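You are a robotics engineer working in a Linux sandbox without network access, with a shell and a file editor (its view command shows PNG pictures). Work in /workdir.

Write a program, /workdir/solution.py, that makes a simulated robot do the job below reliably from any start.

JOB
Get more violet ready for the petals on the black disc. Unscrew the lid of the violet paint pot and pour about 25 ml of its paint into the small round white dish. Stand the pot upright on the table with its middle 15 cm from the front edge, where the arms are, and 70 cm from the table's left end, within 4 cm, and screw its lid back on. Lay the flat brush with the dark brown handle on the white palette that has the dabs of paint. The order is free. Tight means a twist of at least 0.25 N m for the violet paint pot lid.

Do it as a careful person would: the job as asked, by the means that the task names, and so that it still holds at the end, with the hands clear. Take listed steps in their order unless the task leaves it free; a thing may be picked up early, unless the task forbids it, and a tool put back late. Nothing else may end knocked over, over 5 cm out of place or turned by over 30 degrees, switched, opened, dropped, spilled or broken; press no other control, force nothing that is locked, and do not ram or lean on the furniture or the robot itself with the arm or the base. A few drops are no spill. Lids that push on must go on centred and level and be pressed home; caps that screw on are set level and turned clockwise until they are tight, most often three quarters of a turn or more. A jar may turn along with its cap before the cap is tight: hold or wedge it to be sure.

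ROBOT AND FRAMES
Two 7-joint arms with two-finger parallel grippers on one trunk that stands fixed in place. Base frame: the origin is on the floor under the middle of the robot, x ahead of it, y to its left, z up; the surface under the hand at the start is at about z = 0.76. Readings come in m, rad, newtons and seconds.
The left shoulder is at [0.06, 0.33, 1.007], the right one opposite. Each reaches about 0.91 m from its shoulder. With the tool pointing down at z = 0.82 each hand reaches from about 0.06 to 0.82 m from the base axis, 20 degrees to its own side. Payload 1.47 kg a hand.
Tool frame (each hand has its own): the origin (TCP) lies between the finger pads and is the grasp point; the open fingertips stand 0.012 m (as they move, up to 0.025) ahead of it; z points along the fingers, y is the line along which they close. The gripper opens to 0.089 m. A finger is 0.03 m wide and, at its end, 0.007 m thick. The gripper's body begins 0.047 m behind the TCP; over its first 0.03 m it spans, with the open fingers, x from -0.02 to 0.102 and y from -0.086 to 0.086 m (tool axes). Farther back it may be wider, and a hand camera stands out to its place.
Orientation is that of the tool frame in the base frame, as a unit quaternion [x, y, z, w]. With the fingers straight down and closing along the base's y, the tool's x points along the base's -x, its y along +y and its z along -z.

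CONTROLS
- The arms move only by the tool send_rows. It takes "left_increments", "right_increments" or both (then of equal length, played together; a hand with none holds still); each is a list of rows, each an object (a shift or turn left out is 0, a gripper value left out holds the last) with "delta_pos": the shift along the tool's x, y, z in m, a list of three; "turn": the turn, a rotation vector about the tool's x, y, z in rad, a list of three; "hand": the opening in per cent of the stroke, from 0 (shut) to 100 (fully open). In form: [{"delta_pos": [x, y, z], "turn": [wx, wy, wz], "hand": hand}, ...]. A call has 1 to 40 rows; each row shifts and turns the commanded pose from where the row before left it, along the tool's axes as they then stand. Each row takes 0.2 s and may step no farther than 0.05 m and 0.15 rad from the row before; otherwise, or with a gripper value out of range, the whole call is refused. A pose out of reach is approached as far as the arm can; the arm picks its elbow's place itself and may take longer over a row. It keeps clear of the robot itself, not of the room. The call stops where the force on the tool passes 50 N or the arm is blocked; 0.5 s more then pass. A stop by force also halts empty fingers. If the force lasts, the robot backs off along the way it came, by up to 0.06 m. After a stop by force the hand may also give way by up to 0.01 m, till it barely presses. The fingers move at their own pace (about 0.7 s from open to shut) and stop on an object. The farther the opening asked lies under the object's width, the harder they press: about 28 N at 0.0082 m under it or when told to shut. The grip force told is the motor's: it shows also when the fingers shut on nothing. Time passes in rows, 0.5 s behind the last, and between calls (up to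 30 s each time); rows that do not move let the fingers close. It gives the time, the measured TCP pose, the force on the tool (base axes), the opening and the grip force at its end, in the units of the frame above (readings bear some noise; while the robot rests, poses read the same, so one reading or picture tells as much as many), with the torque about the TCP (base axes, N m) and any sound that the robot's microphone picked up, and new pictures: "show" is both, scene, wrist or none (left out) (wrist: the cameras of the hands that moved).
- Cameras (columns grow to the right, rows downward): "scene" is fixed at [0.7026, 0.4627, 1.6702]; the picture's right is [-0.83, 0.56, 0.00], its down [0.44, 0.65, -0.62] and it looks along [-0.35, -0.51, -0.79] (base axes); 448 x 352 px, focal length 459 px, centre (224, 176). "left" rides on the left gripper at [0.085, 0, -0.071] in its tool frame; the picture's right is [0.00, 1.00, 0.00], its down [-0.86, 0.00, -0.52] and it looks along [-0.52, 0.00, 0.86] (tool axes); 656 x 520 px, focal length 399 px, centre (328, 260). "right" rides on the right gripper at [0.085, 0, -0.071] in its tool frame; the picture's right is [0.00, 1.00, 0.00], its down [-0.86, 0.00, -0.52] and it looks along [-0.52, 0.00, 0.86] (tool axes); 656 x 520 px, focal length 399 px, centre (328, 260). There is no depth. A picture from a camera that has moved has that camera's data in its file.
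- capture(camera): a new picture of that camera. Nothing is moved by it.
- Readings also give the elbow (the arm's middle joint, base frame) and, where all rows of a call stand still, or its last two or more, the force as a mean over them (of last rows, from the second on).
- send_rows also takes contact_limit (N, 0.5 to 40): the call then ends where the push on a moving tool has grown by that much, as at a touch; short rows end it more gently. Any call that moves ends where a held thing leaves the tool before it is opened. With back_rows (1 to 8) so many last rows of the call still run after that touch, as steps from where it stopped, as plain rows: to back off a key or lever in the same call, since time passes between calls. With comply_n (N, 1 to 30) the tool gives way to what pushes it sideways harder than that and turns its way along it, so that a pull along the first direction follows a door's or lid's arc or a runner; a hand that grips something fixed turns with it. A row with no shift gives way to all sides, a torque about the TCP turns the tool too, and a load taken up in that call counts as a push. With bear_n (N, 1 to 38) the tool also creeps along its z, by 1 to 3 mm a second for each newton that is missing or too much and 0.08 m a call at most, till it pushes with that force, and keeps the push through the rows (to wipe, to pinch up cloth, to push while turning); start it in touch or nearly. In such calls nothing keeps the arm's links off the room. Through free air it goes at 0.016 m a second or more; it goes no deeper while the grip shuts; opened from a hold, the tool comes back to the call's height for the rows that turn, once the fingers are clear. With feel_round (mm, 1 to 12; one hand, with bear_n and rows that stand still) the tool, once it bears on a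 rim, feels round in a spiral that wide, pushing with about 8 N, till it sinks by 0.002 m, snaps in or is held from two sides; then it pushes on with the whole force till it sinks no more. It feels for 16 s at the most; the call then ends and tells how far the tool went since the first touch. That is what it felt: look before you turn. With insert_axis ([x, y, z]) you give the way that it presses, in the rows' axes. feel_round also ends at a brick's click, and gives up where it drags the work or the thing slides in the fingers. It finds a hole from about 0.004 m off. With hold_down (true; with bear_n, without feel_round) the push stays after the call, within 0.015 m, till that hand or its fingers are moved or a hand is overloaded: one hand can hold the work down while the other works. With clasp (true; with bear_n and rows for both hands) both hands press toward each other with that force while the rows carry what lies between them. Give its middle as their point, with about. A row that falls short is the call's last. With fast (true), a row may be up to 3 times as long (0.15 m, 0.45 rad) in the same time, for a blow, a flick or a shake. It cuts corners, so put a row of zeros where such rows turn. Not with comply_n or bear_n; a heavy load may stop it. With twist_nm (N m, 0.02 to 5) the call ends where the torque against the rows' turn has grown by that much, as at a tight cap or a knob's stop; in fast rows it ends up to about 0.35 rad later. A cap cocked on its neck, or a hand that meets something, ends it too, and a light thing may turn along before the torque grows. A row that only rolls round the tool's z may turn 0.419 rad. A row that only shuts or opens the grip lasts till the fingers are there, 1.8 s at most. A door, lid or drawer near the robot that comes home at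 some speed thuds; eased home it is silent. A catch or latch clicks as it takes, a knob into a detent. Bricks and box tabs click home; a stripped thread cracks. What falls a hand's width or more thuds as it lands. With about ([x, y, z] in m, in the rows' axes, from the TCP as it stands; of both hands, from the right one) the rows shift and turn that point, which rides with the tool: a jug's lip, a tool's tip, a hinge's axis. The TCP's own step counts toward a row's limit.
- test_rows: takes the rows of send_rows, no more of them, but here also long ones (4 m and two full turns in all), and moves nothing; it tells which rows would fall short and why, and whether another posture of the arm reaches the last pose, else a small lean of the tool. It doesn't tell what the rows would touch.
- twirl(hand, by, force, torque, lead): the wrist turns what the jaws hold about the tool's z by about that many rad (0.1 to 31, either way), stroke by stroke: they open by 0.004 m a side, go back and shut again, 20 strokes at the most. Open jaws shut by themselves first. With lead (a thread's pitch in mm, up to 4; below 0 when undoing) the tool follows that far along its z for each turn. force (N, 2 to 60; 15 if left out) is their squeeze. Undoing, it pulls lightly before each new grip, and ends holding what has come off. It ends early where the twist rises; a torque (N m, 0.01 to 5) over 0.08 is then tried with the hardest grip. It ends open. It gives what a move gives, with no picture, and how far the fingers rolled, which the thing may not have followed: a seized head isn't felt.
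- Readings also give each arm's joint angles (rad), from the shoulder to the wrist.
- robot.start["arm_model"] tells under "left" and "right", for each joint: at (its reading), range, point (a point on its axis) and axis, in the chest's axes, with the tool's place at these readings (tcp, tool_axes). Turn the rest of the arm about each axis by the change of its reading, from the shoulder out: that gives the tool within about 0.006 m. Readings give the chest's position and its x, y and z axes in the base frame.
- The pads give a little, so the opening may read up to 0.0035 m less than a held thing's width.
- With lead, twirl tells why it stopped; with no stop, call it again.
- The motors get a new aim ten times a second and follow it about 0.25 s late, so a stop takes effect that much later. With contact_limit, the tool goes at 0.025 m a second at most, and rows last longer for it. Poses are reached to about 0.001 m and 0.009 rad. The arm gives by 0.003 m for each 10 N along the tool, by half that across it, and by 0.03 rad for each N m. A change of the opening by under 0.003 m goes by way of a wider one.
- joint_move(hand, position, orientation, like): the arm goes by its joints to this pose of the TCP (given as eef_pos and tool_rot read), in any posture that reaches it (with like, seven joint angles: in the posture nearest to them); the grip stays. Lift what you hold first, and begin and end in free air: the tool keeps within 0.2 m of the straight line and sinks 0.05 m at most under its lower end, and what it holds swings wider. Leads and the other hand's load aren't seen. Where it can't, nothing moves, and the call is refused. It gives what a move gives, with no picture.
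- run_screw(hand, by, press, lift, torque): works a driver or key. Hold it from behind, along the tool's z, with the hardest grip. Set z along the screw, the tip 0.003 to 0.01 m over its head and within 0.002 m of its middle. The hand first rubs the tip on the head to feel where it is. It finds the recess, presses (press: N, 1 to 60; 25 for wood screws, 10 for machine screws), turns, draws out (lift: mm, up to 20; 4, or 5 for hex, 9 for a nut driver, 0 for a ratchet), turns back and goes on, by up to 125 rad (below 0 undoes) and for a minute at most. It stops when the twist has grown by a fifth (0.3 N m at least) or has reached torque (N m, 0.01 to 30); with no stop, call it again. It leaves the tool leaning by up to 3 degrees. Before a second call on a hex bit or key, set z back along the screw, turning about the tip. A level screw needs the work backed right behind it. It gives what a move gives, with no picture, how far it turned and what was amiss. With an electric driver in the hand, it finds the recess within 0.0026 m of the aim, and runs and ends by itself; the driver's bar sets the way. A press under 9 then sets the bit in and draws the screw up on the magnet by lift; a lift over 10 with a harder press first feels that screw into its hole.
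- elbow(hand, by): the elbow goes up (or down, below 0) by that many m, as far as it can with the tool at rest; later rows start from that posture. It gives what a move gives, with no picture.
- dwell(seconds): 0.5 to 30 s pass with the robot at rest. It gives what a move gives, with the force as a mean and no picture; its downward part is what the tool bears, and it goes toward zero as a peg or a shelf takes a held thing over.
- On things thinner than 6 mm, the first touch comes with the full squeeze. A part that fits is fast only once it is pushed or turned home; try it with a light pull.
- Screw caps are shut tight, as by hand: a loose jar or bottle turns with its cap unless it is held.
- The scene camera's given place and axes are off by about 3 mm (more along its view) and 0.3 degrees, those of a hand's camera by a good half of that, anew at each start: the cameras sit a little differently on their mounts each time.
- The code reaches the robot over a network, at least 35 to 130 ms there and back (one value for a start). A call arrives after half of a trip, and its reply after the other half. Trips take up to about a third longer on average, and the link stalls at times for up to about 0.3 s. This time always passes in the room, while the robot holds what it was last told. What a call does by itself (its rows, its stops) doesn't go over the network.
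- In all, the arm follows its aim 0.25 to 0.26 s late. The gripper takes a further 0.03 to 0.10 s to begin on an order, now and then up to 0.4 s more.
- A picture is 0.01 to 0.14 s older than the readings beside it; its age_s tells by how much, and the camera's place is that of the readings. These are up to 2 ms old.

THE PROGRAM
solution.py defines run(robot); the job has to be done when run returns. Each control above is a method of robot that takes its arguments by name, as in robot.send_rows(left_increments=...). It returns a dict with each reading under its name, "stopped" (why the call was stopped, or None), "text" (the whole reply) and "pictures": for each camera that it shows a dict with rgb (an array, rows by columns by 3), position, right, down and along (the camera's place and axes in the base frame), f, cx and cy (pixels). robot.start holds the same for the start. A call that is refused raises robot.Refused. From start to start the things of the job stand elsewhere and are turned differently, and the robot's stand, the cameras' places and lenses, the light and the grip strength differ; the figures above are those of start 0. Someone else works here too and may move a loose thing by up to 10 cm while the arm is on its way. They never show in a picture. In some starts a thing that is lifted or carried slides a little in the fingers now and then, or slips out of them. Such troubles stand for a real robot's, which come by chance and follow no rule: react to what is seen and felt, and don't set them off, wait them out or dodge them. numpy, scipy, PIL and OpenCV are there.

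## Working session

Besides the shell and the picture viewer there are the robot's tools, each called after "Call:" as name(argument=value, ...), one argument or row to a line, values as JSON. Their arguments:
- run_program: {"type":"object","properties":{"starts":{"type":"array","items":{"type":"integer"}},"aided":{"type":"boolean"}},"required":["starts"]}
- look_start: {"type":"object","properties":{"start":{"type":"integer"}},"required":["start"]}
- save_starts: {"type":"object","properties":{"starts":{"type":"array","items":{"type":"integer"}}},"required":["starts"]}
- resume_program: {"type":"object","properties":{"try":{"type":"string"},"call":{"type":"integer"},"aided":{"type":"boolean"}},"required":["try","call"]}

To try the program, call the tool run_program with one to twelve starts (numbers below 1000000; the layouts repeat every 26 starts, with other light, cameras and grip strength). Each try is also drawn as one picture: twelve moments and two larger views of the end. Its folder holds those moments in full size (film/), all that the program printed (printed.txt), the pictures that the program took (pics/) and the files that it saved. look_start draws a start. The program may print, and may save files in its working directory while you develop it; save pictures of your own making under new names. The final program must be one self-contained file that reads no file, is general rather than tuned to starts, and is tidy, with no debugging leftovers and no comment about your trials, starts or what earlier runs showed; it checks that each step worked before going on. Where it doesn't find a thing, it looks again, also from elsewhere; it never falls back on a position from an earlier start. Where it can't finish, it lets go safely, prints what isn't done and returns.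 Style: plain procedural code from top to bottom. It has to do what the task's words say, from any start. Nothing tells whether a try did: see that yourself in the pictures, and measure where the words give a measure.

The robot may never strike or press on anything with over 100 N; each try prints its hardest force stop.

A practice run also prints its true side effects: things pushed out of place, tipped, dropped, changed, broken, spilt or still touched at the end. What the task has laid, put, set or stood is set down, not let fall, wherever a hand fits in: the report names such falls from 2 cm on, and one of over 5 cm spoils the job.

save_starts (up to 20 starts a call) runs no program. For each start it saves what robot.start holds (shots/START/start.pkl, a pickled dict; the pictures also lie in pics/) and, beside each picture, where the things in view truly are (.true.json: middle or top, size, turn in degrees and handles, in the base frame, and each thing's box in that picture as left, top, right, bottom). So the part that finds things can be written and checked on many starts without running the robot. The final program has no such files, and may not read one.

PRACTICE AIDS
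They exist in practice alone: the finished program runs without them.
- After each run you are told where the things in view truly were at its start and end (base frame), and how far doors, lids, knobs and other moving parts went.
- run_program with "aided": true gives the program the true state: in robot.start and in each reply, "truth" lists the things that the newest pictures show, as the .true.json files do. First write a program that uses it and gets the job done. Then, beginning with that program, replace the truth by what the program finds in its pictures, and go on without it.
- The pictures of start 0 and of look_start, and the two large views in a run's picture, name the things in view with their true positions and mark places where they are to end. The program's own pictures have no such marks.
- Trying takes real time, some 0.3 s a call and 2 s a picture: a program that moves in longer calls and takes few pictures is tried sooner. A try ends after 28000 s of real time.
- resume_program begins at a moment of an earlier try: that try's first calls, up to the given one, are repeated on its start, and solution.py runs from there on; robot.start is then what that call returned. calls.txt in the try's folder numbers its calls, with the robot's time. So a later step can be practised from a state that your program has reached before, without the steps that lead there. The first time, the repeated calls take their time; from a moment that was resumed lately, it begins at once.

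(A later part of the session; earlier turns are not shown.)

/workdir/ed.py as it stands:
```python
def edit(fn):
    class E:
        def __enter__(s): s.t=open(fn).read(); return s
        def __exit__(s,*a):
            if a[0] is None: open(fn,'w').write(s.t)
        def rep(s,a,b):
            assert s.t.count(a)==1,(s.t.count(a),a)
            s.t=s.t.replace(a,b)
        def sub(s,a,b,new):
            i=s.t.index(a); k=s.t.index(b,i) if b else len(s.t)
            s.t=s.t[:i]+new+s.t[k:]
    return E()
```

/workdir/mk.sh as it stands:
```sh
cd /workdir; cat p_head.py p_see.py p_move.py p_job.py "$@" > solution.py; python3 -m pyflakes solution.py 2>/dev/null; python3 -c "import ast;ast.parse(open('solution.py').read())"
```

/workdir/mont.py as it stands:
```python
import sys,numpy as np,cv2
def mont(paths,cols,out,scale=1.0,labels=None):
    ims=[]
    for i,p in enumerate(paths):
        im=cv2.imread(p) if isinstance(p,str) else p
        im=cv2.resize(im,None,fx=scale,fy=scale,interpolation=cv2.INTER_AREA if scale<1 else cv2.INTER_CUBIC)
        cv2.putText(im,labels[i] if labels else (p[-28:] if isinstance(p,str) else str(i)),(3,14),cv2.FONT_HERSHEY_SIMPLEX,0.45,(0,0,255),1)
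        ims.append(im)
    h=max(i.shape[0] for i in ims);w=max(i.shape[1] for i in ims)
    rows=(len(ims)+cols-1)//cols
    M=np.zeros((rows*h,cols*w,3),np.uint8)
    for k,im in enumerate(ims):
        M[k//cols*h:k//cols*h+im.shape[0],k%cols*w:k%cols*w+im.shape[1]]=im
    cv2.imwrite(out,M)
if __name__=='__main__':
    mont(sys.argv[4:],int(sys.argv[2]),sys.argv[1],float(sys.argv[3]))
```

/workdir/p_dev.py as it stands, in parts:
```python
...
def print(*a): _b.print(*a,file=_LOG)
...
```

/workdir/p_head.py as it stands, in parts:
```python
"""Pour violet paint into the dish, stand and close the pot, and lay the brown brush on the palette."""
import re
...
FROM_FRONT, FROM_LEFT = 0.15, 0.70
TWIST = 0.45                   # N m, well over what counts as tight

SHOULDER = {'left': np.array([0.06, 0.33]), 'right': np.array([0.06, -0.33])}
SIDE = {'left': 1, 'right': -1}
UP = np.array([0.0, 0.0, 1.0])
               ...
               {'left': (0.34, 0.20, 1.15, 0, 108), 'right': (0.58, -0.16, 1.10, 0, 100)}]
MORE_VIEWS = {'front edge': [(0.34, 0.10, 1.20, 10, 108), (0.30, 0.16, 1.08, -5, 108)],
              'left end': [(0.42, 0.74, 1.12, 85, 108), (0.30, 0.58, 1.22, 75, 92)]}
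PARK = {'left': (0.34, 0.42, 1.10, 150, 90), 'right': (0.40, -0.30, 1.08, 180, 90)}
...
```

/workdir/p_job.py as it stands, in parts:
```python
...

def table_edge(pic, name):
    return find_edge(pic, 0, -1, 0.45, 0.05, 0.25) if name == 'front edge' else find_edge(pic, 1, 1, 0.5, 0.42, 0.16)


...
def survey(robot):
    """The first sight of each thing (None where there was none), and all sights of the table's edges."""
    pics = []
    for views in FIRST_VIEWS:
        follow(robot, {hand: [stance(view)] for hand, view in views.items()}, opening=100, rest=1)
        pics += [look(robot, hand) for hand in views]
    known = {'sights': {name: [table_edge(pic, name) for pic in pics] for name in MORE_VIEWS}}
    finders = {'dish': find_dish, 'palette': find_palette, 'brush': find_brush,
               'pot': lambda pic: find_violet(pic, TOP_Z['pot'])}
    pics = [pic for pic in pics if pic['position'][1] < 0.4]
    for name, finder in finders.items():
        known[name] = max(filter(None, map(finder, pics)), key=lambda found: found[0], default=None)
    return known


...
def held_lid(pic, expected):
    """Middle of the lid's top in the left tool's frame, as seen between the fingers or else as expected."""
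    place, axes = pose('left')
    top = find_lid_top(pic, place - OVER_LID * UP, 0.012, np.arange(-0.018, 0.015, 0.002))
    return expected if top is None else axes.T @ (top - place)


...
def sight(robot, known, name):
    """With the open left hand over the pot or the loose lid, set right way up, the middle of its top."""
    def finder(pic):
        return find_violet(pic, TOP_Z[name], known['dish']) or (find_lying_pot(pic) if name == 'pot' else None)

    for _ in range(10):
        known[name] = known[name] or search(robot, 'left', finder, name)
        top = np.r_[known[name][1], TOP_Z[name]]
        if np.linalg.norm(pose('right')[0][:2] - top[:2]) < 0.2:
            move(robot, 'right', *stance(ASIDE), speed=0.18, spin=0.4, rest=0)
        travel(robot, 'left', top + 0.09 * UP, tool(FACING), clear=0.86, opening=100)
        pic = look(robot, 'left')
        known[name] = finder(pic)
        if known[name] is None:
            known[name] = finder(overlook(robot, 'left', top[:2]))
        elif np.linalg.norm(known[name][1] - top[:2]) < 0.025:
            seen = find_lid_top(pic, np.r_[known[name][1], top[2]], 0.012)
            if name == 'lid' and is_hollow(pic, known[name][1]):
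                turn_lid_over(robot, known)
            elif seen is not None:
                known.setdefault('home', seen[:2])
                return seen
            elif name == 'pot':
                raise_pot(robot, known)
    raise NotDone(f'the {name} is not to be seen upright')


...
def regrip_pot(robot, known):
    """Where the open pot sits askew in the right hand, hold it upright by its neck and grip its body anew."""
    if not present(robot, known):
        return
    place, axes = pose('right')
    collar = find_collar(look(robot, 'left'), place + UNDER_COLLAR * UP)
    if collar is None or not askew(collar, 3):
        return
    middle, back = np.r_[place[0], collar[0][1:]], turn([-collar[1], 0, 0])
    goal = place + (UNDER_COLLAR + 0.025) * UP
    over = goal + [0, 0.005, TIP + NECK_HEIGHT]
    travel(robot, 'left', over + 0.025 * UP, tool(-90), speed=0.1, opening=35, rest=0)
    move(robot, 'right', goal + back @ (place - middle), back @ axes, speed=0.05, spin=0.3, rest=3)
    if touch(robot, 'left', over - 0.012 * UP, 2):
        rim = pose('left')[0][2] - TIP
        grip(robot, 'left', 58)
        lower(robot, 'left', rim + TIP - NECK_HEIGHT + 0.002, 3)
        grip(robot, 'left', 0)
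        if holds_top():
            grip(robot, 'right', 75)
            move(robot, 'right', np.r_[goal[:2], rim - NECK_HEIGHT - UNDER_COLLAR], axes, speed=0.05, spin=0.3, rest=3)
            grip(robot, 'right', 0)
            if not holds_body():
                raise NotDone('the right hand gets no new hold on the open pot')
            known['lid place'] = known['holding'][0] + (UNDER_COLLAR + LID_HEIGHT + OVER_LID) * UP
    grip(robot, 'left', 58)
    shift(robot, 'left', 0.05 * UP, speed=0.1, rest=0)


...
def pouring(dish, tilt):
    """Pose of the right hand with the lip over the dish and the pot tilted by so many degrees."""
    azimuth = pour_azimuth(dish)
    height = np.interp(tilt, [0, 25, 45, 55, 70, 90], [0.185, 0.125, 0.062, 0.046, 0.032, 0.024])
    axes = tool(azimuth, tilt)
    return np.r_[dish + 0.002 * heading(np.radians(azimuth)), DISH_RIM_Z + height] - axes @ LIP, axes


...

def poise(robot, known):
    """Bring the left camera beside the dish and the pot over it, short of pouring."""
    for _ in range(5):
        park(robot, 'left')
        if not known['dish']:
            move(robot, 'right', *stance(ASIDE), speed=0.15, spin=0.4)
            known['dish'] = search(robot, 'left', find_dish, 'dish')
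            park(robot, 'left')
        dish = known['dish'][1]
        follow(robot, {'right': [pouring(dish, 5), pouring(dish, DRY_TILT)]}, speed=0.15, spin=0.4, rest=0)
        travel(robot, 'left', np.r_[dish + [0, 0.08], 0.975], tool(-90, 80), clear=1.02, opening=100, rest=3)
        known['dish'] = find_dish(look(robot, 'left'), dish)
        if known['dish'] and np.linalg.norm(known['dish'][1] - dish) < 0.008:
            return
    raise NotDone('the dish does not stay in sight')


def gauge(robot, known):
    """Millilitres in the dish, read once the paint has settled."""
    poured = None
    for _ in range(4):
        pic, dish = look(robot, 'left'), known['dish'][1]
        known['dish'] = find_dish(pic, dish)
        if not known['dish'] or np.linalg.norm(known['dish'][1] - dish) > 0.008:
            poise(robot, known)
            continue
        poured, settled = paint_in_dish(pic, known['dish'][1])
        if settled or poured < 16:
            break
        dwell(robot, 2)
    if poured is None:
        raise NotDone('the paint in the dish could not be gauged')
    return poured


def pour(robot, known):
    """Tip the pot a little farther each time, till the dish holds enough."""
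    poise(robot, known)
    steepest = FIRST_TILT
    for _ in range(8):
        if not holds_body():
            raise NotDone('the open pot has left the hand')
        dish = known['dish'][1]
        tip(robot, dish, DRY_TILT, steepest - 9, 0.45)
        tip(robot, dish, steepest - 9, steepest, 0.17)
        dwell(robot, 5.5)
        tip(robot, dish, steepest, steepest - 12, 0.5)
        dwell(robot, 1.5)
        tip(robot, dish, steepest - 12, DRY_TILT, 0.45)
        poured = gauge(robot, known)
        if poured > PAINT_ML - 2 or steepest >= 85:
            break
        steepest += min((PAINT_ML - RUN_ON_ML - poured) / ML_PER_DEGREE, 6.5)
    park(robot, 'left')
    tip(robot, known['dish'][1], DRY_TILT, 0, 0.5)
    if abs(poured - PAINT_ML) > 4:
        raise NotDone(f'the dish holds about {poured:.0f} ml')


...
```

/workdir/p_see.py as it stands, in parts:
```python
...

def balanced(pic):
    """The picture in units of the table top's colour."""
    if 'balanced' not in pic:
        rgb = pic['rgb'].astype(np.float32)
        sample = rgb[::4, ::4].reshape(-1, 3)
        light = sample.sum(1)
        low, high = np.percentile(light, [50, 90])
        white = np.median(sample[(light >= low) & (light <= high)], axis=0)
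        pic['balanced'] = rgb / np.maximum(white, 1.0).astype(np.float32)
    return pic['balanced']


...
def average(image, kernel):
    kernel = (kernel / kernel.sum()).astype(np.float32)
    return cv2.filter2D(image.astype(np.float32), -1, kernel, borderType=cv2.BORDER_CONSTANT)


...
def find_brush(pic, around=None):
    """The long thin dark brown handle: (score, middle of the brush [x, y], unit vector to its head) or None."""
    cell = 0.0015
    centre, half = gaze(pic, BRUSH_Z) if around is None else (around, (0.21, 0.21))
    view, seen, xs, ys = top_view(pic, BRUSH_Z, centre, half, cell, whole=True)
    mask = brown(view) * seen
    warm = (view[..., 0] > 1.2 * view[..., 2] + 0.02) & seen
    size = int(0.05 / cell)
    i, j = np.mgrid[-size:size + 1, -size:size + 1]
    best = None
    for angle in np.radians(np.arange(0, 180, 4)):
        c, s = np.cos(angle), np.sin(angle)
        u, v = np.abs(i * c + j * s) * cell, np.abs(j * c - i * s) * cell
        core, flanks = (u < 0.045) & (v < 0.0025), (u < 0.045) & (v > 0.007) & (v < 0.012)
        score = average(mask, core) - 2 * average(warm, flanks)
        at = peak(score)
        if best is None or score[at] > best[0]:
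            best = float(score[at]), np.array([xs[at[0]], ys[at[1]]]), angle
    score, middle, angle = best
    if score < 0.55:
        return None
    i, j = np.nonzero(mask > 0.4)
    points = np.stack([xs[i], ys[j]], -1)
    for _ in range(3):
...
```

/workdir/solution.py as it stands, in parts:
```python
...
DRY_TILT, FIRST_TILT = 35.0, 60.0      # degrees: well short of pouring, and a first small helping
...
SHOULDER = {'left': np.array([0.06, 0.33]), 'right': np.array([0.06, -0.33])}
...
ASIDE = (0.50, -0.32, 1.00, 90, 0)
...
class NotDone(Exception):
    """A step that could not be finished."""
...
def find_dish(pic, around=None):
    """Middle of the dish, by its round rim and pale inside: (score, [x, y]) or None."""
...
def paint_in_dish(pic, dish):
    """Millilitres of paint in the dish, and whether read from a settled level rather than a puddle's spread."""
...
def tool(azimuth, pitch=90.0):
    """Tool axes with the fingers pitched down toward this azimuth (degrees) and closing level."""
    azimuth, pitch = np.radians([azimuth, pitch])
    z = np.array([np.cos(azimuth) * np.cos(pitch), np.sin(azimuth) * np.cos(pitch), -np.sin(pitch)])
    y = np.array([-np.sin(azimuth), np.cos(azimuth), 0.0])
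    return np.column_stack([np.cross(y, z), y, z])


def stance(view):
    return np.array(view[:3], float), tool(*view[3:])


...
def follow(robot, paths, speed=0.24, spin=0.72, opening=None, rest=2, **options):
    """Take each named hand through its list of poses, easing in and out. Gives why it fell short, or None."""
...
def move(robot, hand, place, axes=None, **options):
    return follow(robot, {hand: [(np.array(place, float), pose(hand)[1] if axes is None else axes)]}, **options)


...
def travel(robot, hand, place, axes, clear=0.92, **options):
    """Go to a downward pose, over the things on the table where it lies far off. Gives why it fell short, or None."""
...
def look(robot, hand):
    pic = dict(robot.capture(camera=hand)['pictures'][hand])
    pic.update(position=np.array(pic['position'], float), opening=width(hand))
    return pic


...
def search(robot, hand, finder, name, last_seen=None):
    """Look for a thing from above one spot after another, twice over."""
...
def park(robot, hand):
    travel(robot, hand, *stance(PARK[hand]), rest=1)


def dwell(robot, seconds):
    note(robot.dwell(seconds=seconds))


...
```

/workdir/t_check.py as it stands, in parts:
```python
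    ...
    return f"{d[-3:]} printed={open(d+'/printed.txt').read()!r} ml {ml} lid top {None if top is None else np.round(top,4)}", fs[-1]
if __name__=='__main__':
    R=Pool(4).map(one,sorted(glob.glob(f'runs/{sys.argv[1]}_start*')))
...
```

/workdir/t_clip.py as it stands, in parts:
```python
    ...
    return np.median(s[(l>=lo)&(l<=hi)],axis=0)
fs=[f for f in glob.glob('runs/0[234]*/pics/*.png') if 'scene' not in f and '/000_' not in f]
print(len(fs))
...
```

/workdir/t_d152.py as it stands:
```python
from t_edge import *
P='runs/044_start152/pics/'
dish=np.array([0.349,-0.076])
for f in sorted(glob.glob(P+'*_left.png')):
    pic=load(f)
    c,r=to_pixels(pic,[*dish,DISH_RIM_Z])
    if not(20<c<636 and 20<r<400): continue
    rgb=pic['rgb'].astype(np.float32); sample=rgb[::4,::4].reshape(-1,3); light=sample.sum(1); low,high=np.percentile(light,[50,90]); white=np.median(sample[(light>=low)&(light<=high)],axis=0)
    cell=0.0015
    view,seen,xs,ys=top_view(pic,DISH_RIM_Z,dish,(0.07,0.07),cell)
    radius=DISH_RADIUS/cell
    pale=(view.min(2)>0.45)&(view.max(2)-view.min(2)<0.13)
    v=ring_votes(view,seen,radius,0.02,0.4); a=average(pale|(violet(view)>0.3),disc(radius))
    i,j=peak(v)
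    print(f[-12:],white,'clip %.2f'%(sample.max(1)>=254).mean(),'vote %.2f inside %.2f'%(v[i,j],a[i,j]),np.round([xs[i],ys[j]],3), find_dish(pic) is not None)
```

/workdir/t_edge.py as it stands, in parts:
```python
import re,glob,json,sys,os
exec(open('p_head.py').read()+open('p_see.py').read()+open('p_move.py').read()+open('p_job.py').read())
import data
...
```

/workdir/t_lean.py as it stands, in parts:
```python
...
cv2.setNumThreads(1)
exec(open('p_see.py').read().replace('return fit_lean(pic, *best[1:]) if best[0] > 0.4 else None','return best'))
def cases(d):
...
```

```bash
cd /workdir && cp p_see.py old/p_see_043.py && cp p_job.py old/p_job_043.py && cp p_head.py old/p_head_043.py && PYTHONPATH=. python3 - <<'E'
from ed import edit
with edit('p_head.py') as e:
    e.rep("""TWIST = 0.45                   # N m, well over what counts as tight
""","""TWIST = 0.45                   # N m, well over what counts as tight
BURNT_OUT = 248                # a colour value above this may be cut off
""")
with edit('p_see.py') as e:
    e.rep("""        pic['balanced'] = rgb / np.maximum(white, 1.0).astype(np.float32)
""","""        shaded = sample[(sample.max(1) > 200) & (sample.max(1) < BURNT_OUT)]
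        if white.max() > BURNT_OUT and len(shaded):
            # Only the shaded parts of a burnt-out table still tell its tint.
            tint = np.median(shaded, axis=0)
            white = tint * np.max(white / tint)
        image = rgb / np.maximum(white, 1.0).astype(np.float32)
        pic['balanced'] = np.where(rgb > BURNT_OUT, image.max(2, keepdims=True), image)
""")
E
python3 t_d152.py | cut -c1-120
cat > t_over.py <<'E'
import sys,glob,json,cv2,numpy as np
from multiprocessing import Pool
cv2.setNumThreads(1)
OLD={}; exec(open('old/final_043.py').read(),OLD)
NEW={}; exec(open('p_head.py').read()+open('p_see.py').read()+open('p_move.py').read()+open('p_job.py').read(),NEW)
def load(f,opening):
    pic=json.load(open(f[:-4]+'.json')); pic['rgb']=cv2.imread(f)[...,::-1].copy(); pic['position']=np.array(pic['position']); pic['opening']=opening; return pic
def expose(pic,level,tint):
    rgb=pic['rgb'].astype(np.float32); s=rgb[::4,::4].reshape(-1,3); l=s.sum(1); lo,hi=np.percentile(l,[50,90]); w=np.median(s[(l>=lo)&(l<=hi)],axis=0)
    out=dict(pic); out.pop('balanced',None); out['rgb']=np.clip(rgb/w*level*np.array(tint),0,255).round().astype(np.uint8); return out
def tcp(pic):
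    R=np.array([pic['right'],pic['down'],pic['along']]); T=np.array([[0,1,0],[-.857,0,-.515],[-.515,0,.857]]); A=R.T@T
    return pic['position']-A@np.array([0.085,0,-0.071])
def xy(r): return None if r is None else np.array(r[1])
def tests(k,pic):
    t=tcp(pic); UP=np.array([0,0,1.])
    def edge(n): return lambda G,p:(lambda r:None if r is None else np.array([r[0]]))(G['table_edge'](p,n))
    if k in(0,2): return {'left end':edge('left end')}
    if k in(1,3,4): return {'front':edge('front edge'),'dish far':lambda G,p:xy(G['find_dish'](p)),'pal far':lambda G,p:xy(G['find_palette'](p)),'brush far':lambda G,p:xy(G['find_brush'](p)),'pot far':lambda G,p:xy(G['find_violet'](p,0.8335))}
    if k==5: return {'brush near':lambda G,p:xy(G['find_brush'](p,t[:2]))}
    if k==6: return {'pal held':lambda G,p:xy(G['find_palette'](p))}
    if k in(7,22): return {'pal':lambda G,p:xy(G['find_palette'](p)),'brush on':lambda G,p:xy(G['find_brush'](p))}
    if k in(8,9): return {'pot':lambda G,p:xy(G['find_violet'](p,0.8335)),'pot top':lambda G,p:G['find_lid_top'](p,np.r_[t[:2],0.8335],0.012)}
    if k in(10,12): return {'held':lambda G,p:G['find_lid_top'](p,t-0.0045*UP,0.012,np.arange(-0.018,0.015,0.002))}
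    if k in(13,14,15,16):
        def ml(G,p):
            d=G['find_dish'](p,G['gaze'](p,0.788)[0])
            return None if d is None else np.array([G['paint_in_dish'](p,d[1])[0]/1e3])
        return {'dish':lambda G,p:xy(G['find_dish'](p,G['gaze'](p,0.788)[0])),'ml%d'%(k-13):ml}
    if k in(17,18): return {'lid':lambda G,p:xy(G['find_violet'](p,0.7735)),'lid top':lambda G,p:G['find_lid_top'](p,np.r_[t[:2],0.7735],0.012),'hollow':lambda G,p:np.array([float(G['is_hollow'](p,t[:2]))])}
    if k==19: return {'collar':lambda G,p:(lambda r:None if r is None else r[0])(G['find_collar'](p,t-(0.075+0.018)*UP))}
    return {}
VAR=[(275,(1.07,1,.91)),(275,(.91,1,1.05)),(320,(1.07,1,.91)),(320,(.93,1,1.04))]
def one(a):
    d,k,f=a; pic=load(f,{5:0.025,6:0.008,10:0.043,12:0.062,19:0.043,18:0.058}.get(k,0.0888)); out=[]
    for n,fn in tests(k,pic).items():
        base=fn(OLD,dict(pic))
        if base is None: continue
        row=[]
        for v in VAR:
            for G in (OLD,NEW):
                r=fn(G,expose(pic,*v)); row.append(np.nan if r is None else np.linalg.norm(r-base)*1e3 if len(r)>1 else (r-base)[0]*1e3)
        out.append((n,d[-3:],row))
    return out
if __name__=='__main__':
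    jobs=[]
    for d in sys.argv[1:]:
        fs=[f for f in sorted(glob.glob(d+'/pics/*.png')) if '/000_' not in f]
        if len(fs)==23: jobs+=[(d,k,f) for k,f in enumerate(fs)]
    R=[x for o in Pool(2).map(one,jobs,chunksize=1) for x in o]
    import pickle; pickle.dump(R,open('v/over.pkl','wb'))
    print('%-11s'%'','n ',*['%-23s'%(str(v[0])+('w' if v[1][0]>1 else 'c')+' old | new') for v in VAR])
    for n in dict.fromkeys(r[0] for r in R):
        A=np.array([r[2] for r in R if r[0]==n])
        print('%-11s%2d '%(n,len(A)),*['%2d/%5.1f %s'%(np.isnan(c).sum(),np.nanmax(np.r_[0,np.abs(c)]),'|' if i%2==0 else '    ') for i,c in enumerate(A.T)])
E
time timeout 560 python3 t_over.py runs/044_start15{0,1,4,5}
```

```text
008_left.png [255. 255. 255.] clip 0.61 vote 0.70 inside 1.00 [ 0.348 -0.072] True
083_left.png [255. 255. 253.] clip 0.44 vote 0.77 inside 1.00 [ 0.348 -0.075] True
090_left.png [255. 255. 254.] clip 0.58 vote 0.99 inside 1.00 [ 0.35  -0.075] True
099_left.png [252. 240. 219.] clip 0.28 vote 1.00 inside 1.00 [ 0.35  -0.077] True
104_left.png [254. 253. 234.] clip 0.38 vote 0.74 inside 1.00 [ 0.348 -0.075] True
112_left.png [255. 255. 248.] clip 0.42 vote 0.69 inside 0.91 [ 0.348 -0.072] True
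120_left.png [254. 253. 234.] clip 0.38 vote 0.69 inside 0.95 [ 0.348 -0.072] True
128_left.png [255. 255. 254.] clip 0.46 vote 0.69 inside 0.95 [ 0.348 -0.072] True
135_left.png [255. 251. 230.] clip 0.42 vote 0.95 inside 0.97 [ 0.351 -0.075] True
140_left.png [255. 255. 253.] clip 0.44 vote 0.69 inside 0.94 [ 0.348 -0.072] True
146_left.png [255. 254. 237.] clip 0.47 vote 0.98 inside 0.96 [ 0.351 -0.075] True
151_left.png [254. 253. 234.] clip 0.37 vote 0.71 inside 0.94 [ 0.348 -0.074] True
152_left.png [255. 255. 253.] clip 0.44 vote 0.71 inside 0.94 [ 0.348 -0.074] True
159_left.png [255. 255. 254.] clip 0.55 vote 0.98 inside 0.96 [ 0.351 -0.075] True
168_left.png [255. 255. 254.] clip 0.52 vote 0.90 inside 0.95 [ 0.351 -0.077] True
172_left.png [255. 255. 253.] clip 0.54 vote 0.99 inside 0.96 [ 0.351 -0.075] True
181_left.png [255. 255. 250.] clip 0.49 vote 0.90 inside 0.95 [ 0.351 -0.075] True
194_left.png [255. 255. 249.] clip 0.45 vote 0.36 inside 0.01 [ 0.321 -0.069] False
200_left.png [255. 255. 249.] clip 0.46 vote 0.31 inside 0.01 [ 0.318 -0.068] False
221_left.png [254. 253. 234.] clip 0.34 vote 0.78 inside 0.97 [ 0.35  -0.072] True
225_left.png [254. 246. 225.] clip 0.35 vote 0.96 inside 0.97 [ 0.35  -0.075] True
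227_left.png [255. 255. 244.] clip 0.47 vote 0.98 inside 0.97 [ 0.35  -0.075] True
229_left.png [255. 254. 236.] clip 0.44 vote 0.97 inside 0.97 [ 0.35  -0.075] True
231_left.png [255. 255. 253.] clip 0.50 vote 0.97 inside 0.98 [ 0.351 -0.074] True
237_left.png [255. 255. 255.] clip 0.56 vote 0.97 inside 0.98 [ 0.35  -0.075] True
239_left.png [255.  254.5 247. ] clip 0.46 vote 0.95 inside 0.98 [ 0.351 -0.074] True
245_left.png [255. 254. 234.] clip 0.43 vote 0.97 inside 0.97 [ 0.35  -0.075] True
247_left.png [254. 248. 227.] clip 0.33 vote 0.97 inside 0.98 [ 0.351 -0.074] True
254_left.png [255. 254. 233.] clip 0.41 vote 0.97 inside 0.97 [ 0.351 -0.075] True
256_left.png [255. 254. 239.] clip 0.40 vote 0.97 inside 0.97 [ 0.351 -0.075] True
262_left.png [255. 254. 237.] clip 0.45 vote 0.97 inside 0.97 [ 0.35  -0.075] True
264_left.png [235. 224. 205.] clip 0.19 vote 0.96 inside 0.98 [ 0.351 -0.075] True
            n  275w old | new          275c old | new          320w old | new          320c old | new         
left end    8   0/  1.0 |  0/  1.0       0/  1.0 |  0/  1.0       4/ 91.7 |  0/  1.0       7/  0.0 |  4/ 91.7     
front       8   0/  4.8 |  0/  0.1       0/  4.8 |  0/  0.1       0/  9.2 |  0/  5.7       0/  9.2 |  0/  9.2     
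dish far    7   7/  0.0 |  0/  0.1       0/  0.2 |  0/  0.1       7/  0.0 |  0/  0.2       1/  1.1 |  1/  0.3     
pal far     7   1/  6.7 |  0/  9.0       0/  9.5 |  0/  9.0       7/  0.0 |  4/  9.5       7/  0.0 |  6/  9.5     
brush far   9   0/531.9 |  0/  0.2       1/ 21.1 |  0/  0.3       0/585.5 |  0/  0.7       0/ 15.0 |  0/  0.8     
pot far     7   0/  3.0 |  0/  0.0       0/  3.4 |  0/  1.5       0/  3.4 |  0/  1.5       0/  2.1 |  0/  1.5     
brush near  4   0/107.3 |  0/  0.3       0/  0.7 |  0/  0.0       0/166.9 |  0/  0.6       0/  0.8 |  0/  0.6     
pal held    4   0/  6.0 |  0/  3.0       0/  6.0 |  0/  3.0       4/  0.0 |  0/  6.0       4/  0.0 |  1/  6.0     
pal         8   0/ 12.0 |  0/  9.0       0/ 15.0 |  0/  0.0       8/  0.0 |  0/  9.5       8/  0.0 |  2/  9.5     
brush on    8   0/  3.9 |  0/  0.7       0/ 16.2 |  0/  0.7       0/385.8 |  0/  0.7       0/ 16.7 |  0/  0.8     
pot         8   0/  3.0 |  0/  1.5       0/  3.0 |  0/  1.5       0/  4.5 |  0/  1.5       0/  3.0 |  0/  1.5     
pot top     8   0/  0.0 |  0/  0.0       0/  0.0 |  0/  0.0       0/  0.1 |  0/  0.0       0/  0.1 |  0/  0.0     
held        8   0/  0.1 |  0/  0.1       0/  0.2 |  0/  0.2       0/  0.1 |  0/  0.1       0/  0.3 |  0/  0.3     
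dish       16  16/  0.0 |  0/  1.0       0/  1.1 |  0/  0.4      16/  0.0 |  8/  0.1       9/  0.2 |  8/140.7     
ml0         4   4/  0.0 |  0/  0.0       0/  0.0 |  0/  0.0       4/  0.0 |  2/  0.0       2/  0.0 |  2/ 13.2     
ml1         4   4/  0.0 |  0/  0.1       0/  0.2 |  0/  0.1       4/  0.0 |  2/  0.3       2/  0.5 |  2/  0.3     
ml2         4   4/  0.0 |  0/  0.9       0/  2.9 |  0/  1.3       4/  0.0 |  2/  0.3       3/  0.6 |  2/  0.4     
ml3         4   4/  0.0 |  0/  3.6       0/  3.8 |  0/  0.3       4/  0.0 |  2/  0.3       2/  0.6 |  2/  0.4     
lid         5   0/  1.5 |  0/  0.0       0/  1.5 |  0/  0.0       0/  1.5 |  0/  0.0       0/  1.5 |  0/  1.5     
lid top     8   0/  0.1 |  0/  0.0       0/  0.0 |  0/  0.0       0/  0.1 |  0/  0.0       0/  0.1 |  0/  0.0     
hollow      8   0/  0.0 |  0/  0.0       0/  0.0 |  0/  0.0       0/  0.0 |  0/  0.0       0/  0.0 |  0/  0.0     
collar      4   0/  0.1 |  0/  0.0       0/  0.1 |  0/  0.0       0/  0.3 |  0/  0.2       0/  0.3 |  0/  0.2     
real	7m15.917s
user	13m44.955s
sys	0m8.779s
```

```bash
cd /workdir && cat > t_o2.py <<'E'
from t_over import *
import pickle
R=pickle.load(open('v/over.pkl','rb'))
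for r in R:
    if r[0] in('ml2','ml3','dish'): print(r[0],r[1],np.round(r[2][1::2],1))
# real level: ratio of mid-dark things is unknown, so use the share of clipped pixels in the least clipped channel
for pat in ('runs/*start87/pics/*right.png','runs/*start136/pics/*right.png','runs/*start152/pics/0[0-9]*left.png'):
    print(pat,[ '%.2f'%(cv2.imread(f).min(2)>=253).mean() for f in sorted(glob.glob(pat))])
fs=[f for f in sorted(glob.glob('runs/044_start150/pics/*right.png'))]
for L in (275,290,305,320):
    print(L,['%.2f'%(expose(load(f,0.08),L,(1,1,1))['rgb'].min(2)>=253).mean() for f in fs])
E
python3 t_o2.py; python3 mont.py v/a.png 4 0.5 $(ls runs/*start136/pics/*right.png | tail -6) $(ls runs/*start87/pics/*right.png | tail -6)
```

```text
dish 150 [0.  0.1 nan nan]
dish 150 [0.1 0.1 nan nan]
dish 150 [0.1 0.2 nan nan]
ml2 150 [0.5 0.6 nan nan]
dish 150 [0.  0.1 nan nan]
ml3 150 [0.  0.2 nan nan]
dish 151 [0. 0. 0. 0.]
dish 151 [0.  0.  0.1 0.1]
dish 151 [0.  0.  0.  0.1]
ml2 151 [-0.   0.   0.1  0.3]
dish 151 [0.  0.  0.  0.1]
ml3 151 [-0.  -0.1 -0.   0.3]
dish 154 [0.6 0.4 nan nan]
dish 154 [0.5 0.1 nan nan]
dish 154 [0.3 0.3 nan nan]
ml2 154 [0.9 1.3 nan nan]
dish 154 [1.  0.1 nan nan]
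ml3 154 [3.6 0.3 nan nan]
dish 155 [0.000e+00 0.000e+00 1.000e-01 1.407e+02]
dish 155 [0.  0.  0.1 0.1]
dish 155 [0.  0.  0.1 0.1]
ml2 155 [-0.  -0.   0.3  0.4]
dish 155 [0.  0.  0.1 0.1]
ml3 155 [0.  0.1 0.3 0.4]
runs/*start87/pics/*right.png ['0.12', '0.47', '0.38', '0.24', '0.23', '0.31', '0.66']
runs/*start136/pics/*right.png ['0.42', '0.31', '0.53', '0.52', '0.43', '0.53', '0.50']
runs/*start152/pics/0[0-9]*left.png ['0.13', '0.00', '0.00', '0.40', '0.08', '0.16', '0.00', '0.39', '0.30', '0.26', '0.20', '0.34', '0.23', '0.20', '0.09', '0.04']
275 ['0.49', '0.43', '0.58', '0.49', '0.54', '0.62', '0.61']
290 ['0.65', '0.59', '0.65', '0.52', '0.67', '0.73', '0.73']
305 ['0.75', '0.66', '0.70', '0.55', '0.72', '0.75', '0.76']
320 ['0.77', '0.68', '0.73', '0.56', '0.75', '0.77', '0.77']
```

View /workdir/v/a.png

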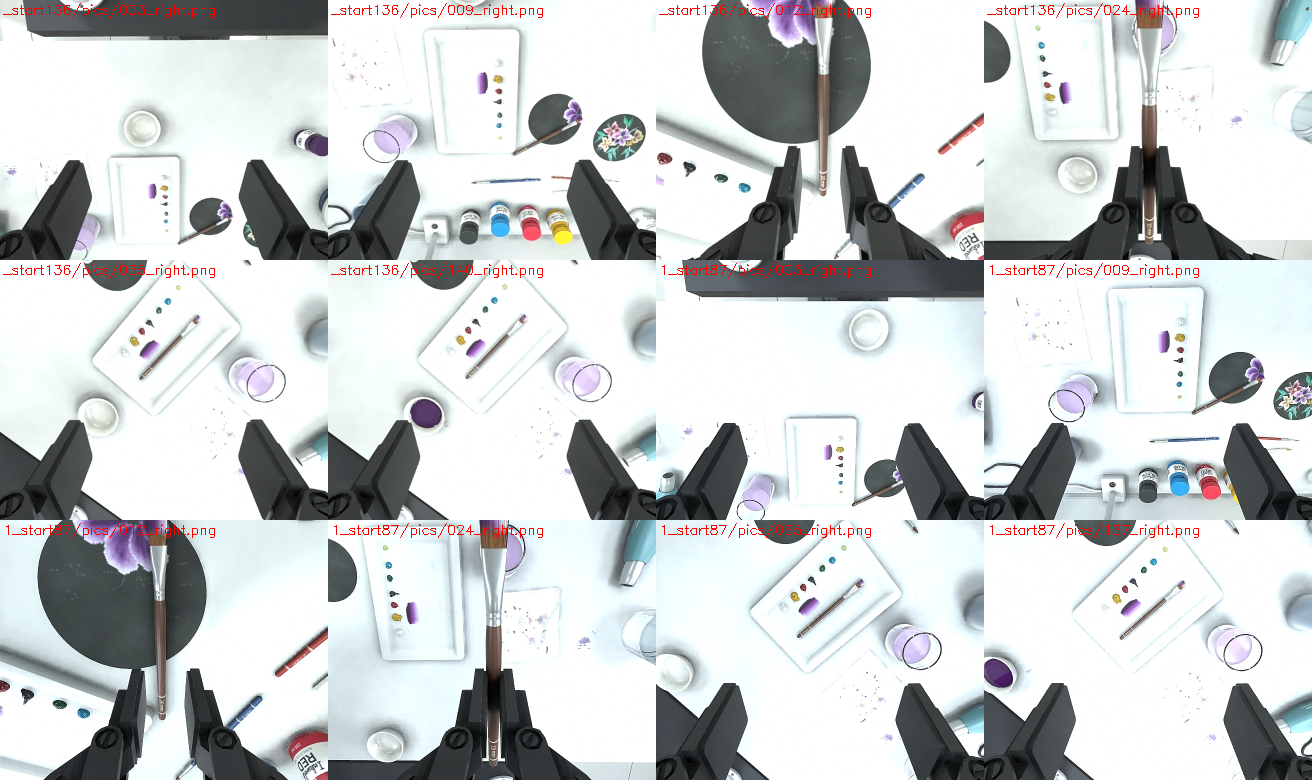

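```bash
cd /workdir && PYTHONPATH=. python3 - <<'E'
from ed import edit
with edit('p_job.py') as e:
    e.sub('def poise(robot, known):','def pour(robot, known):','''def follow_dish(pic, known):
    """Note where the picture shows the dish. Gives how far it has moved, or None where it is not seen."""
    before = known['dish'][1]
    seen = find_dish(pic, before)
    if seen is None:
        return None
    known['dish'] = seen
    return np.linalg.norm(seen[1] - before)


def poise(robot, known):
    """Bring the left camera beside the dish and the pot over it, short of pouring."""
    lost = known['dish'] is None
    for _ in range(5):
        park(robot, 'left')
        if lost:
            move(robot, 'right', *stance(ASIDE), speed=0.15, spin=0.4)
            known['dish'] = search(robot, 'left', find_dish, 'dish')
            park(robot, 'left')
        dish = known['dish'][1]
        follow(robot, {'right': [pouring(dish, 5), pouring(dish, DRY_TILT)]}, speed=0.15, spin=0.4, rest=0)
        travel(robot, 'left', np.r_[dish + [0, 0.08], 0.975], tool(-90, 80), clear=1.02, opening=100, rest=3)
        moved = follow_dish(look(robot, 'left'), known)
        lost = moved is None
        if not lost and moved < 0.008:
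            return
    raise NotDone('the dish does not stay in sight')


def gauge(robot, known):
    """Millilitres in the dish, read once the paint has settled."""
    poured = None
    for _ in range(4):
        pic = look(robot, 'left')
        moved = follow_dish(pic, known)
        if moved is None or moved >= 0.008:
            poise(robot, known)
            continue
        poured, settled = paint_in_dish(pic, known['dish'][1])
        if settled or poured < 16:
            break
        dwell(robot, 2)
    if poured is None:
        raise NotDone('the paint in the dish could not be gauged')
    return poured


''')
E
sh mk.sh; diff old/final_043.py solution.py; md5sum solution.py
cat > t_reg.py <<'E'
# new against old on unchanged real pictures that have clipped pixels
from t_over import *
def one(a):
    d,k,f=a; pic=load(f,{5:0.025,6:0.008,10:0.043,12:0.062,19:0.043,18:0.058}.get(k,0.0888)); out=[]
    for n,fn in tests(k,pic).items():
        a,b=fn(OLD,dict(pic)),fn(NEW,dict(pic))
        if a is None and b is None: continue
        e=np.inf if a is None or b is None else np.linalg.norm(a-b)*1e3
        out.append((n,f,e,a,b))
    return out
if __name__=='__main__':
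    jobs=[]
    for d in sys.argv[1:]:
        fs=[f for f in sorted(glob.glob(d+'/pics/*.png')) if '/000_' not in f]
        jobs+=[(d,k,f) for k,f in enumerate(fs if len(fs)==23 else fs[:8])]
    R=[x for o in Pool(2).map(one,jobs,chunksize=1) for x in o]
    print(len(R))
    for r in R:
        if r[2]>0.3: print(r[0],r[1][5:],'%.1f'%r[2],*[None if v is None else np.round(v,4) for v in r[3:]])
E
time timeout 560 python3 t_reg.py runs/*start136 runs/*start87 runs/*start116 runs/043_start142 runs/043_start145 runs/044_start159 runs/044_start160 runs/044_start162 runs/043_start140 runs/044_start152
```

```text
35a36
> BURNT_OUT = 248                # a colour value above this may be cut off
120c121,127
<         pic['balanced'] = rgb / np.maximum(white, 1.0).astype(np.float32)
---
>         shaded = sample[(sample.max(1) > 200) & (sample.max(1) < BURNT_OUT)]
>         if white.max() > BURNT_OUT and len(shaded):
>             # Only the shaded parts of a burnt-out table still tell its tint.
>             tint = np.median(shaded, axis=0)
>             white = tint * np.max(white / tint)
>         image = rgb / np.maximum(white, 1.0).astype(np.float32)
>         pic['balanced'] = np.where(rgb > BURNT_OUT, image.max(2, keepdims=True), image)
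1261a1269,1278
> def follow_dish(pic, known):
>     """Note where the picture shows the dish. Gives how far it has moved, or None where it is not seen."""
>     before = known['dish'][1]
>     seen = find_dish(pic, before)
>     if seen is None:
>         return None
>     known['dish'] = seen
>     return np.linalg.norm(seen[1] - before)
> 
> 
1263a1281
>     lost = known['dish'] is None
1266c1284
<         if not known['dish']:
---
>         if lost:
1273,1274c1291,1293
<         known['dish'] = find_dish(look(robot, 'left'), dish)
<         if known['dish'] and np.linalg.norm(known['dish'][1] - dish) < 0.008:
---
>         moved = follow_dish(look(robot, 'left'), known)
>         lost = moved is None
>         if not lost and moved < 0.008:
1283,1285c1302,1304
<         pic, dish = look(robot, 'left'), known['dish'][1]
<         known['dish'] = find_dish(pic, dish)
<         if not known['dish'] or np.linalg.norm(known['dish'][1] - dish) > 0.008:
---
>         pic = look(robot, 'left')
>         moved = follow_dish(pic, known)
>         if moved is None or moved >= 0.008:
240b98146462a6086910df009f5b7f13  solution.py
352
brush far 040_start136/pics/003_right.png 15.3 [ 0.6963 -0.054 ] [ 0.6885 -0.0408]
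pot far 040_start136/pics/003_right.png 2.1 [0.4116 0.1813] [0.4101 0.1798]
brush near 040_start136/pics/012_right.png 0.4 [ 0.6902 -0.0406] [ 0.6902 -0.0409]
brush on 040_start136/pics/035_right.png 0.6 [ 0.5862 -0.2082] [ 0.5857 -0.2085]
brush far 021_start87/pics/003_right.png 0.7 [ 0.6992 -0.004 ] [ 0.6993 -0.0046]
brush near 021_start87/pics/012_right.png 0.5 [0.6922 0.0077] [0.6917 0.0077]
pal 021_start87/pics/035_right.png 9.0 [ 0.601  -0.1433] [ 0.592  -0.1433]
brush on 021_start87/pics/035_right.png 16.5 [ 0.5701 -0.1647] [ 0.5865 -0.1655]
brush on 021_start87/pics/137_right.png 0.8 [ 0.5863 -0.1637] [ 0.5865 -0.1645]
pal far 037_start116/pics/003_right.png inf None [ 0.589  -0.2485]
pal 043_start142/pics/138_right.png 3.0 [ 0.5912 -0.2451] [ 0.5912 -0.2481]
pal far 043_start145/pics/003_right.png inf None [ 0.5869 -0.2516]
pot far 043_start145/pics/003_right.png 3.4 [0.4147 0.1334] [0.4132 0.1304]
pal far 043_start145/pics/009_right.png 3.0 [ 0.5913 -0.2398] [ 0.5913 -0.2428]
pal 043_start145/pics/035_right.png 9.0 [ 0.588  -0.2413] [ 0.597  -0.2413]
pal far 044_start159/pics/003_right.png inf None [ 0.5917 -0.2477]
brush on 044_start159/pics/035_right.png 0.6 [ 0.6087 -0.2764] [ 0.6093 -0.2764]
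pal 044_start159/pics/139_right.png 9.0 [ 0.5885 -0.2575] [ 0.5885 -0.2485]
dish far 044_start152/pics/008_left.png inf None [ 0.3486 -0.0746]
brush far 044_start152/pics/008_left.png 651.5 [0.1775 0.1734] [0.7774 0.4273]
pot far 044_start152/pics/008_left.png 1.5 [0.4175 0.1506] [0.416  0.1506]
real	3m54.191s
user	7m38.548s
sys	0m5.015s
```

```bash
cd /workdir && cat > t_b2.py <<'E'
from t_over import *
def one(a):
    f,v=a; pic=load(f,0.0888)
    if v: pic=expose(pic,*v)
    r=NEW['find_brush'](pic)
    return f[5:],v,None if r is None else (round(r[0],2),np.round(r[1],3))
if __name__=='__main__':
    jobs=[(f,None) for f in sorted(glob.glob('runs/044_start152/pics/00[389]_*.png'))]
    jobs+=[(f,v) for f in sorted(glob.glob('runs/044_start1*/pics/008_left.png')) for v in (None,(280,(1.07,1,.91)))]
    for r in Pool(2).map(one,jobs): print(*r)
    im=cv2.imread('runs/044_start152/pics/008_left.png'); c,r=NEW['to_pixels'](load('runs/044_start152/pics/008_left.png',0.08),[0.7774,0.4273,0.765]); cv2.circle(im,(int(c),int(r)),14,(0,0,255),1); cv2.imwrite('v/a.png',im)
E
time python3 t_b2.py
```

```text
044_start152/pics/003_right.png None (1.0, array([ 0.691, -0.091]))
044_start152/pics/008_left.png None (0.95, array([0.777, 0.427]))
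044_start152/pics/009_right.png None (1.0, array([ 0.689, -0.09 ]))
044_start150/pics/008_left.png None None
044_start150/pics/008_left.png (280, (1.07, 1, 0.91)) None
044_start151/pics/008_left.png None None
044_start151/pics/008_left.png (280, (1.07, 1, 0.91)) None
044_start152/pics/008_left.png None (0.95, array([0.777, 0.427]))
044_start152/pics/008_left.png (280, (1.07, 1, 0.91)) (0.59, array([0.78, 0.43]))
044_start153/pics/008_left.png None None
044_start153/pics/008_left.png (280, (1.07, 1, 0.91)) None
044_start154/pics/008_left.png None None
044_start154/pics/008_left.png (280, (1.07, 1, 0.91)) None
044_start155/pics/008_left.png None (0.86, array([ 0.696, -0.007]))
044_start155/pics/008_left.png (280, (1.07, 1, 0.91)) (0.86, array([ 0.696, -0.007]))
044_start158/pics/008_left.png None None
044_start158/pics/008_left.png (280, (1.07, 1, 0.91)) None
044_start159/pics/008_left.png None None
044_start159/pics/008_left.png (280, (1.07, 1, 0.91)) None
044_start160/pics/008_left.png None None
044_start160/pics/008_left.png (280, (1.07, 1, 0.91)) None
044_start161/pics/008_left.png None (0.68, array([ 0.738, -0.038]))
044_start161/pics/008_left.png (280, (1.07, 1, 0.91)) (0.73, array([ 0.738, -0.038]))
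044_start162/pics/008_left.png None None
044_start162/pics/008_left.png (280, (1.07, 1, 0.91)) None
044_start163/pics/008_left.png None (0.88, array([ 0.697, -0.008]))
044_start163/pics/008_left.png (280, (1.07, 1, 0.91)) (0.94, array([ 0.697, -0.007]))
real	0m45.870s
user	1m20.163s
sys	0m0.573s
```

View /workdir/v/a.png

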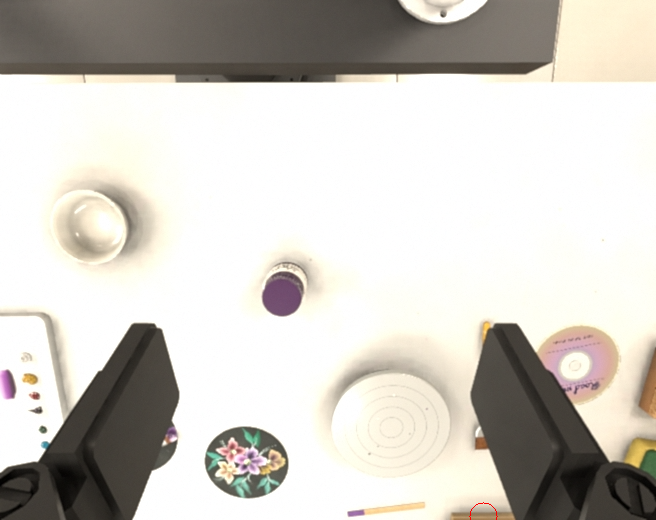

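```bash
cd /workdir && PYTHONPATH=. python3 - <<'E'
from ed import edit
with edit('p_see.py') as e:
    e.rep("""    warm = (view[..., 0] > 1.2 * view[..., 2] + 0.02) & seen
""","""    warm = (view[..., 0] > 1.2 * view[..., 2] + 0.02) & seen
    in_reach = np.hypot(xs[:, None] - SHOULDER['right'][0], ys[None, :] - SHOULDER['right'][1]) < 0.95
""")
    e.rep("""        score = average(mask, core) - 2 * average(warm, flanks)
""","""        score = (average(mask, core) - 2 * average(warm, flanks)) * in_reach
""")
E
sh mk.sh; md5sum solution.py; cp solution.py old/final_045.py; python3 t_b2.py | grep -v "None$"
```

```text
631244898a456d15e6bfe91416befd77  solution.py
044_start152/pics/003_right.png None (1.0, array([ 0.691, -0.091]))
044_start152/pics/009_right.png None (1.0, array([ 0.689, -0.09 ]))
044_start155/pics/008_left.png None (0.86, array([ 0.696, -0.007]))
044_start155/pics/008_left.png (280, (1.07, 1, 0.91)) (0.86, array([ 0.696, -0.007]))
044_start161/pics/008_left.png None (0.68, array([ 0.738, -0.038]))
044_start161/pics/008_left.png (280, (1.07, 1, 0.91)) (0.73, array([ 0.738, -0.038]))
044_start163/pics/008_left.png None (0.88, array([ 0.697, -0.008]))
044_start163/pics/008_left.png (280, (1.07, 1, 0.91)) (0.94, array([ 0.697, -0.007]))
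```

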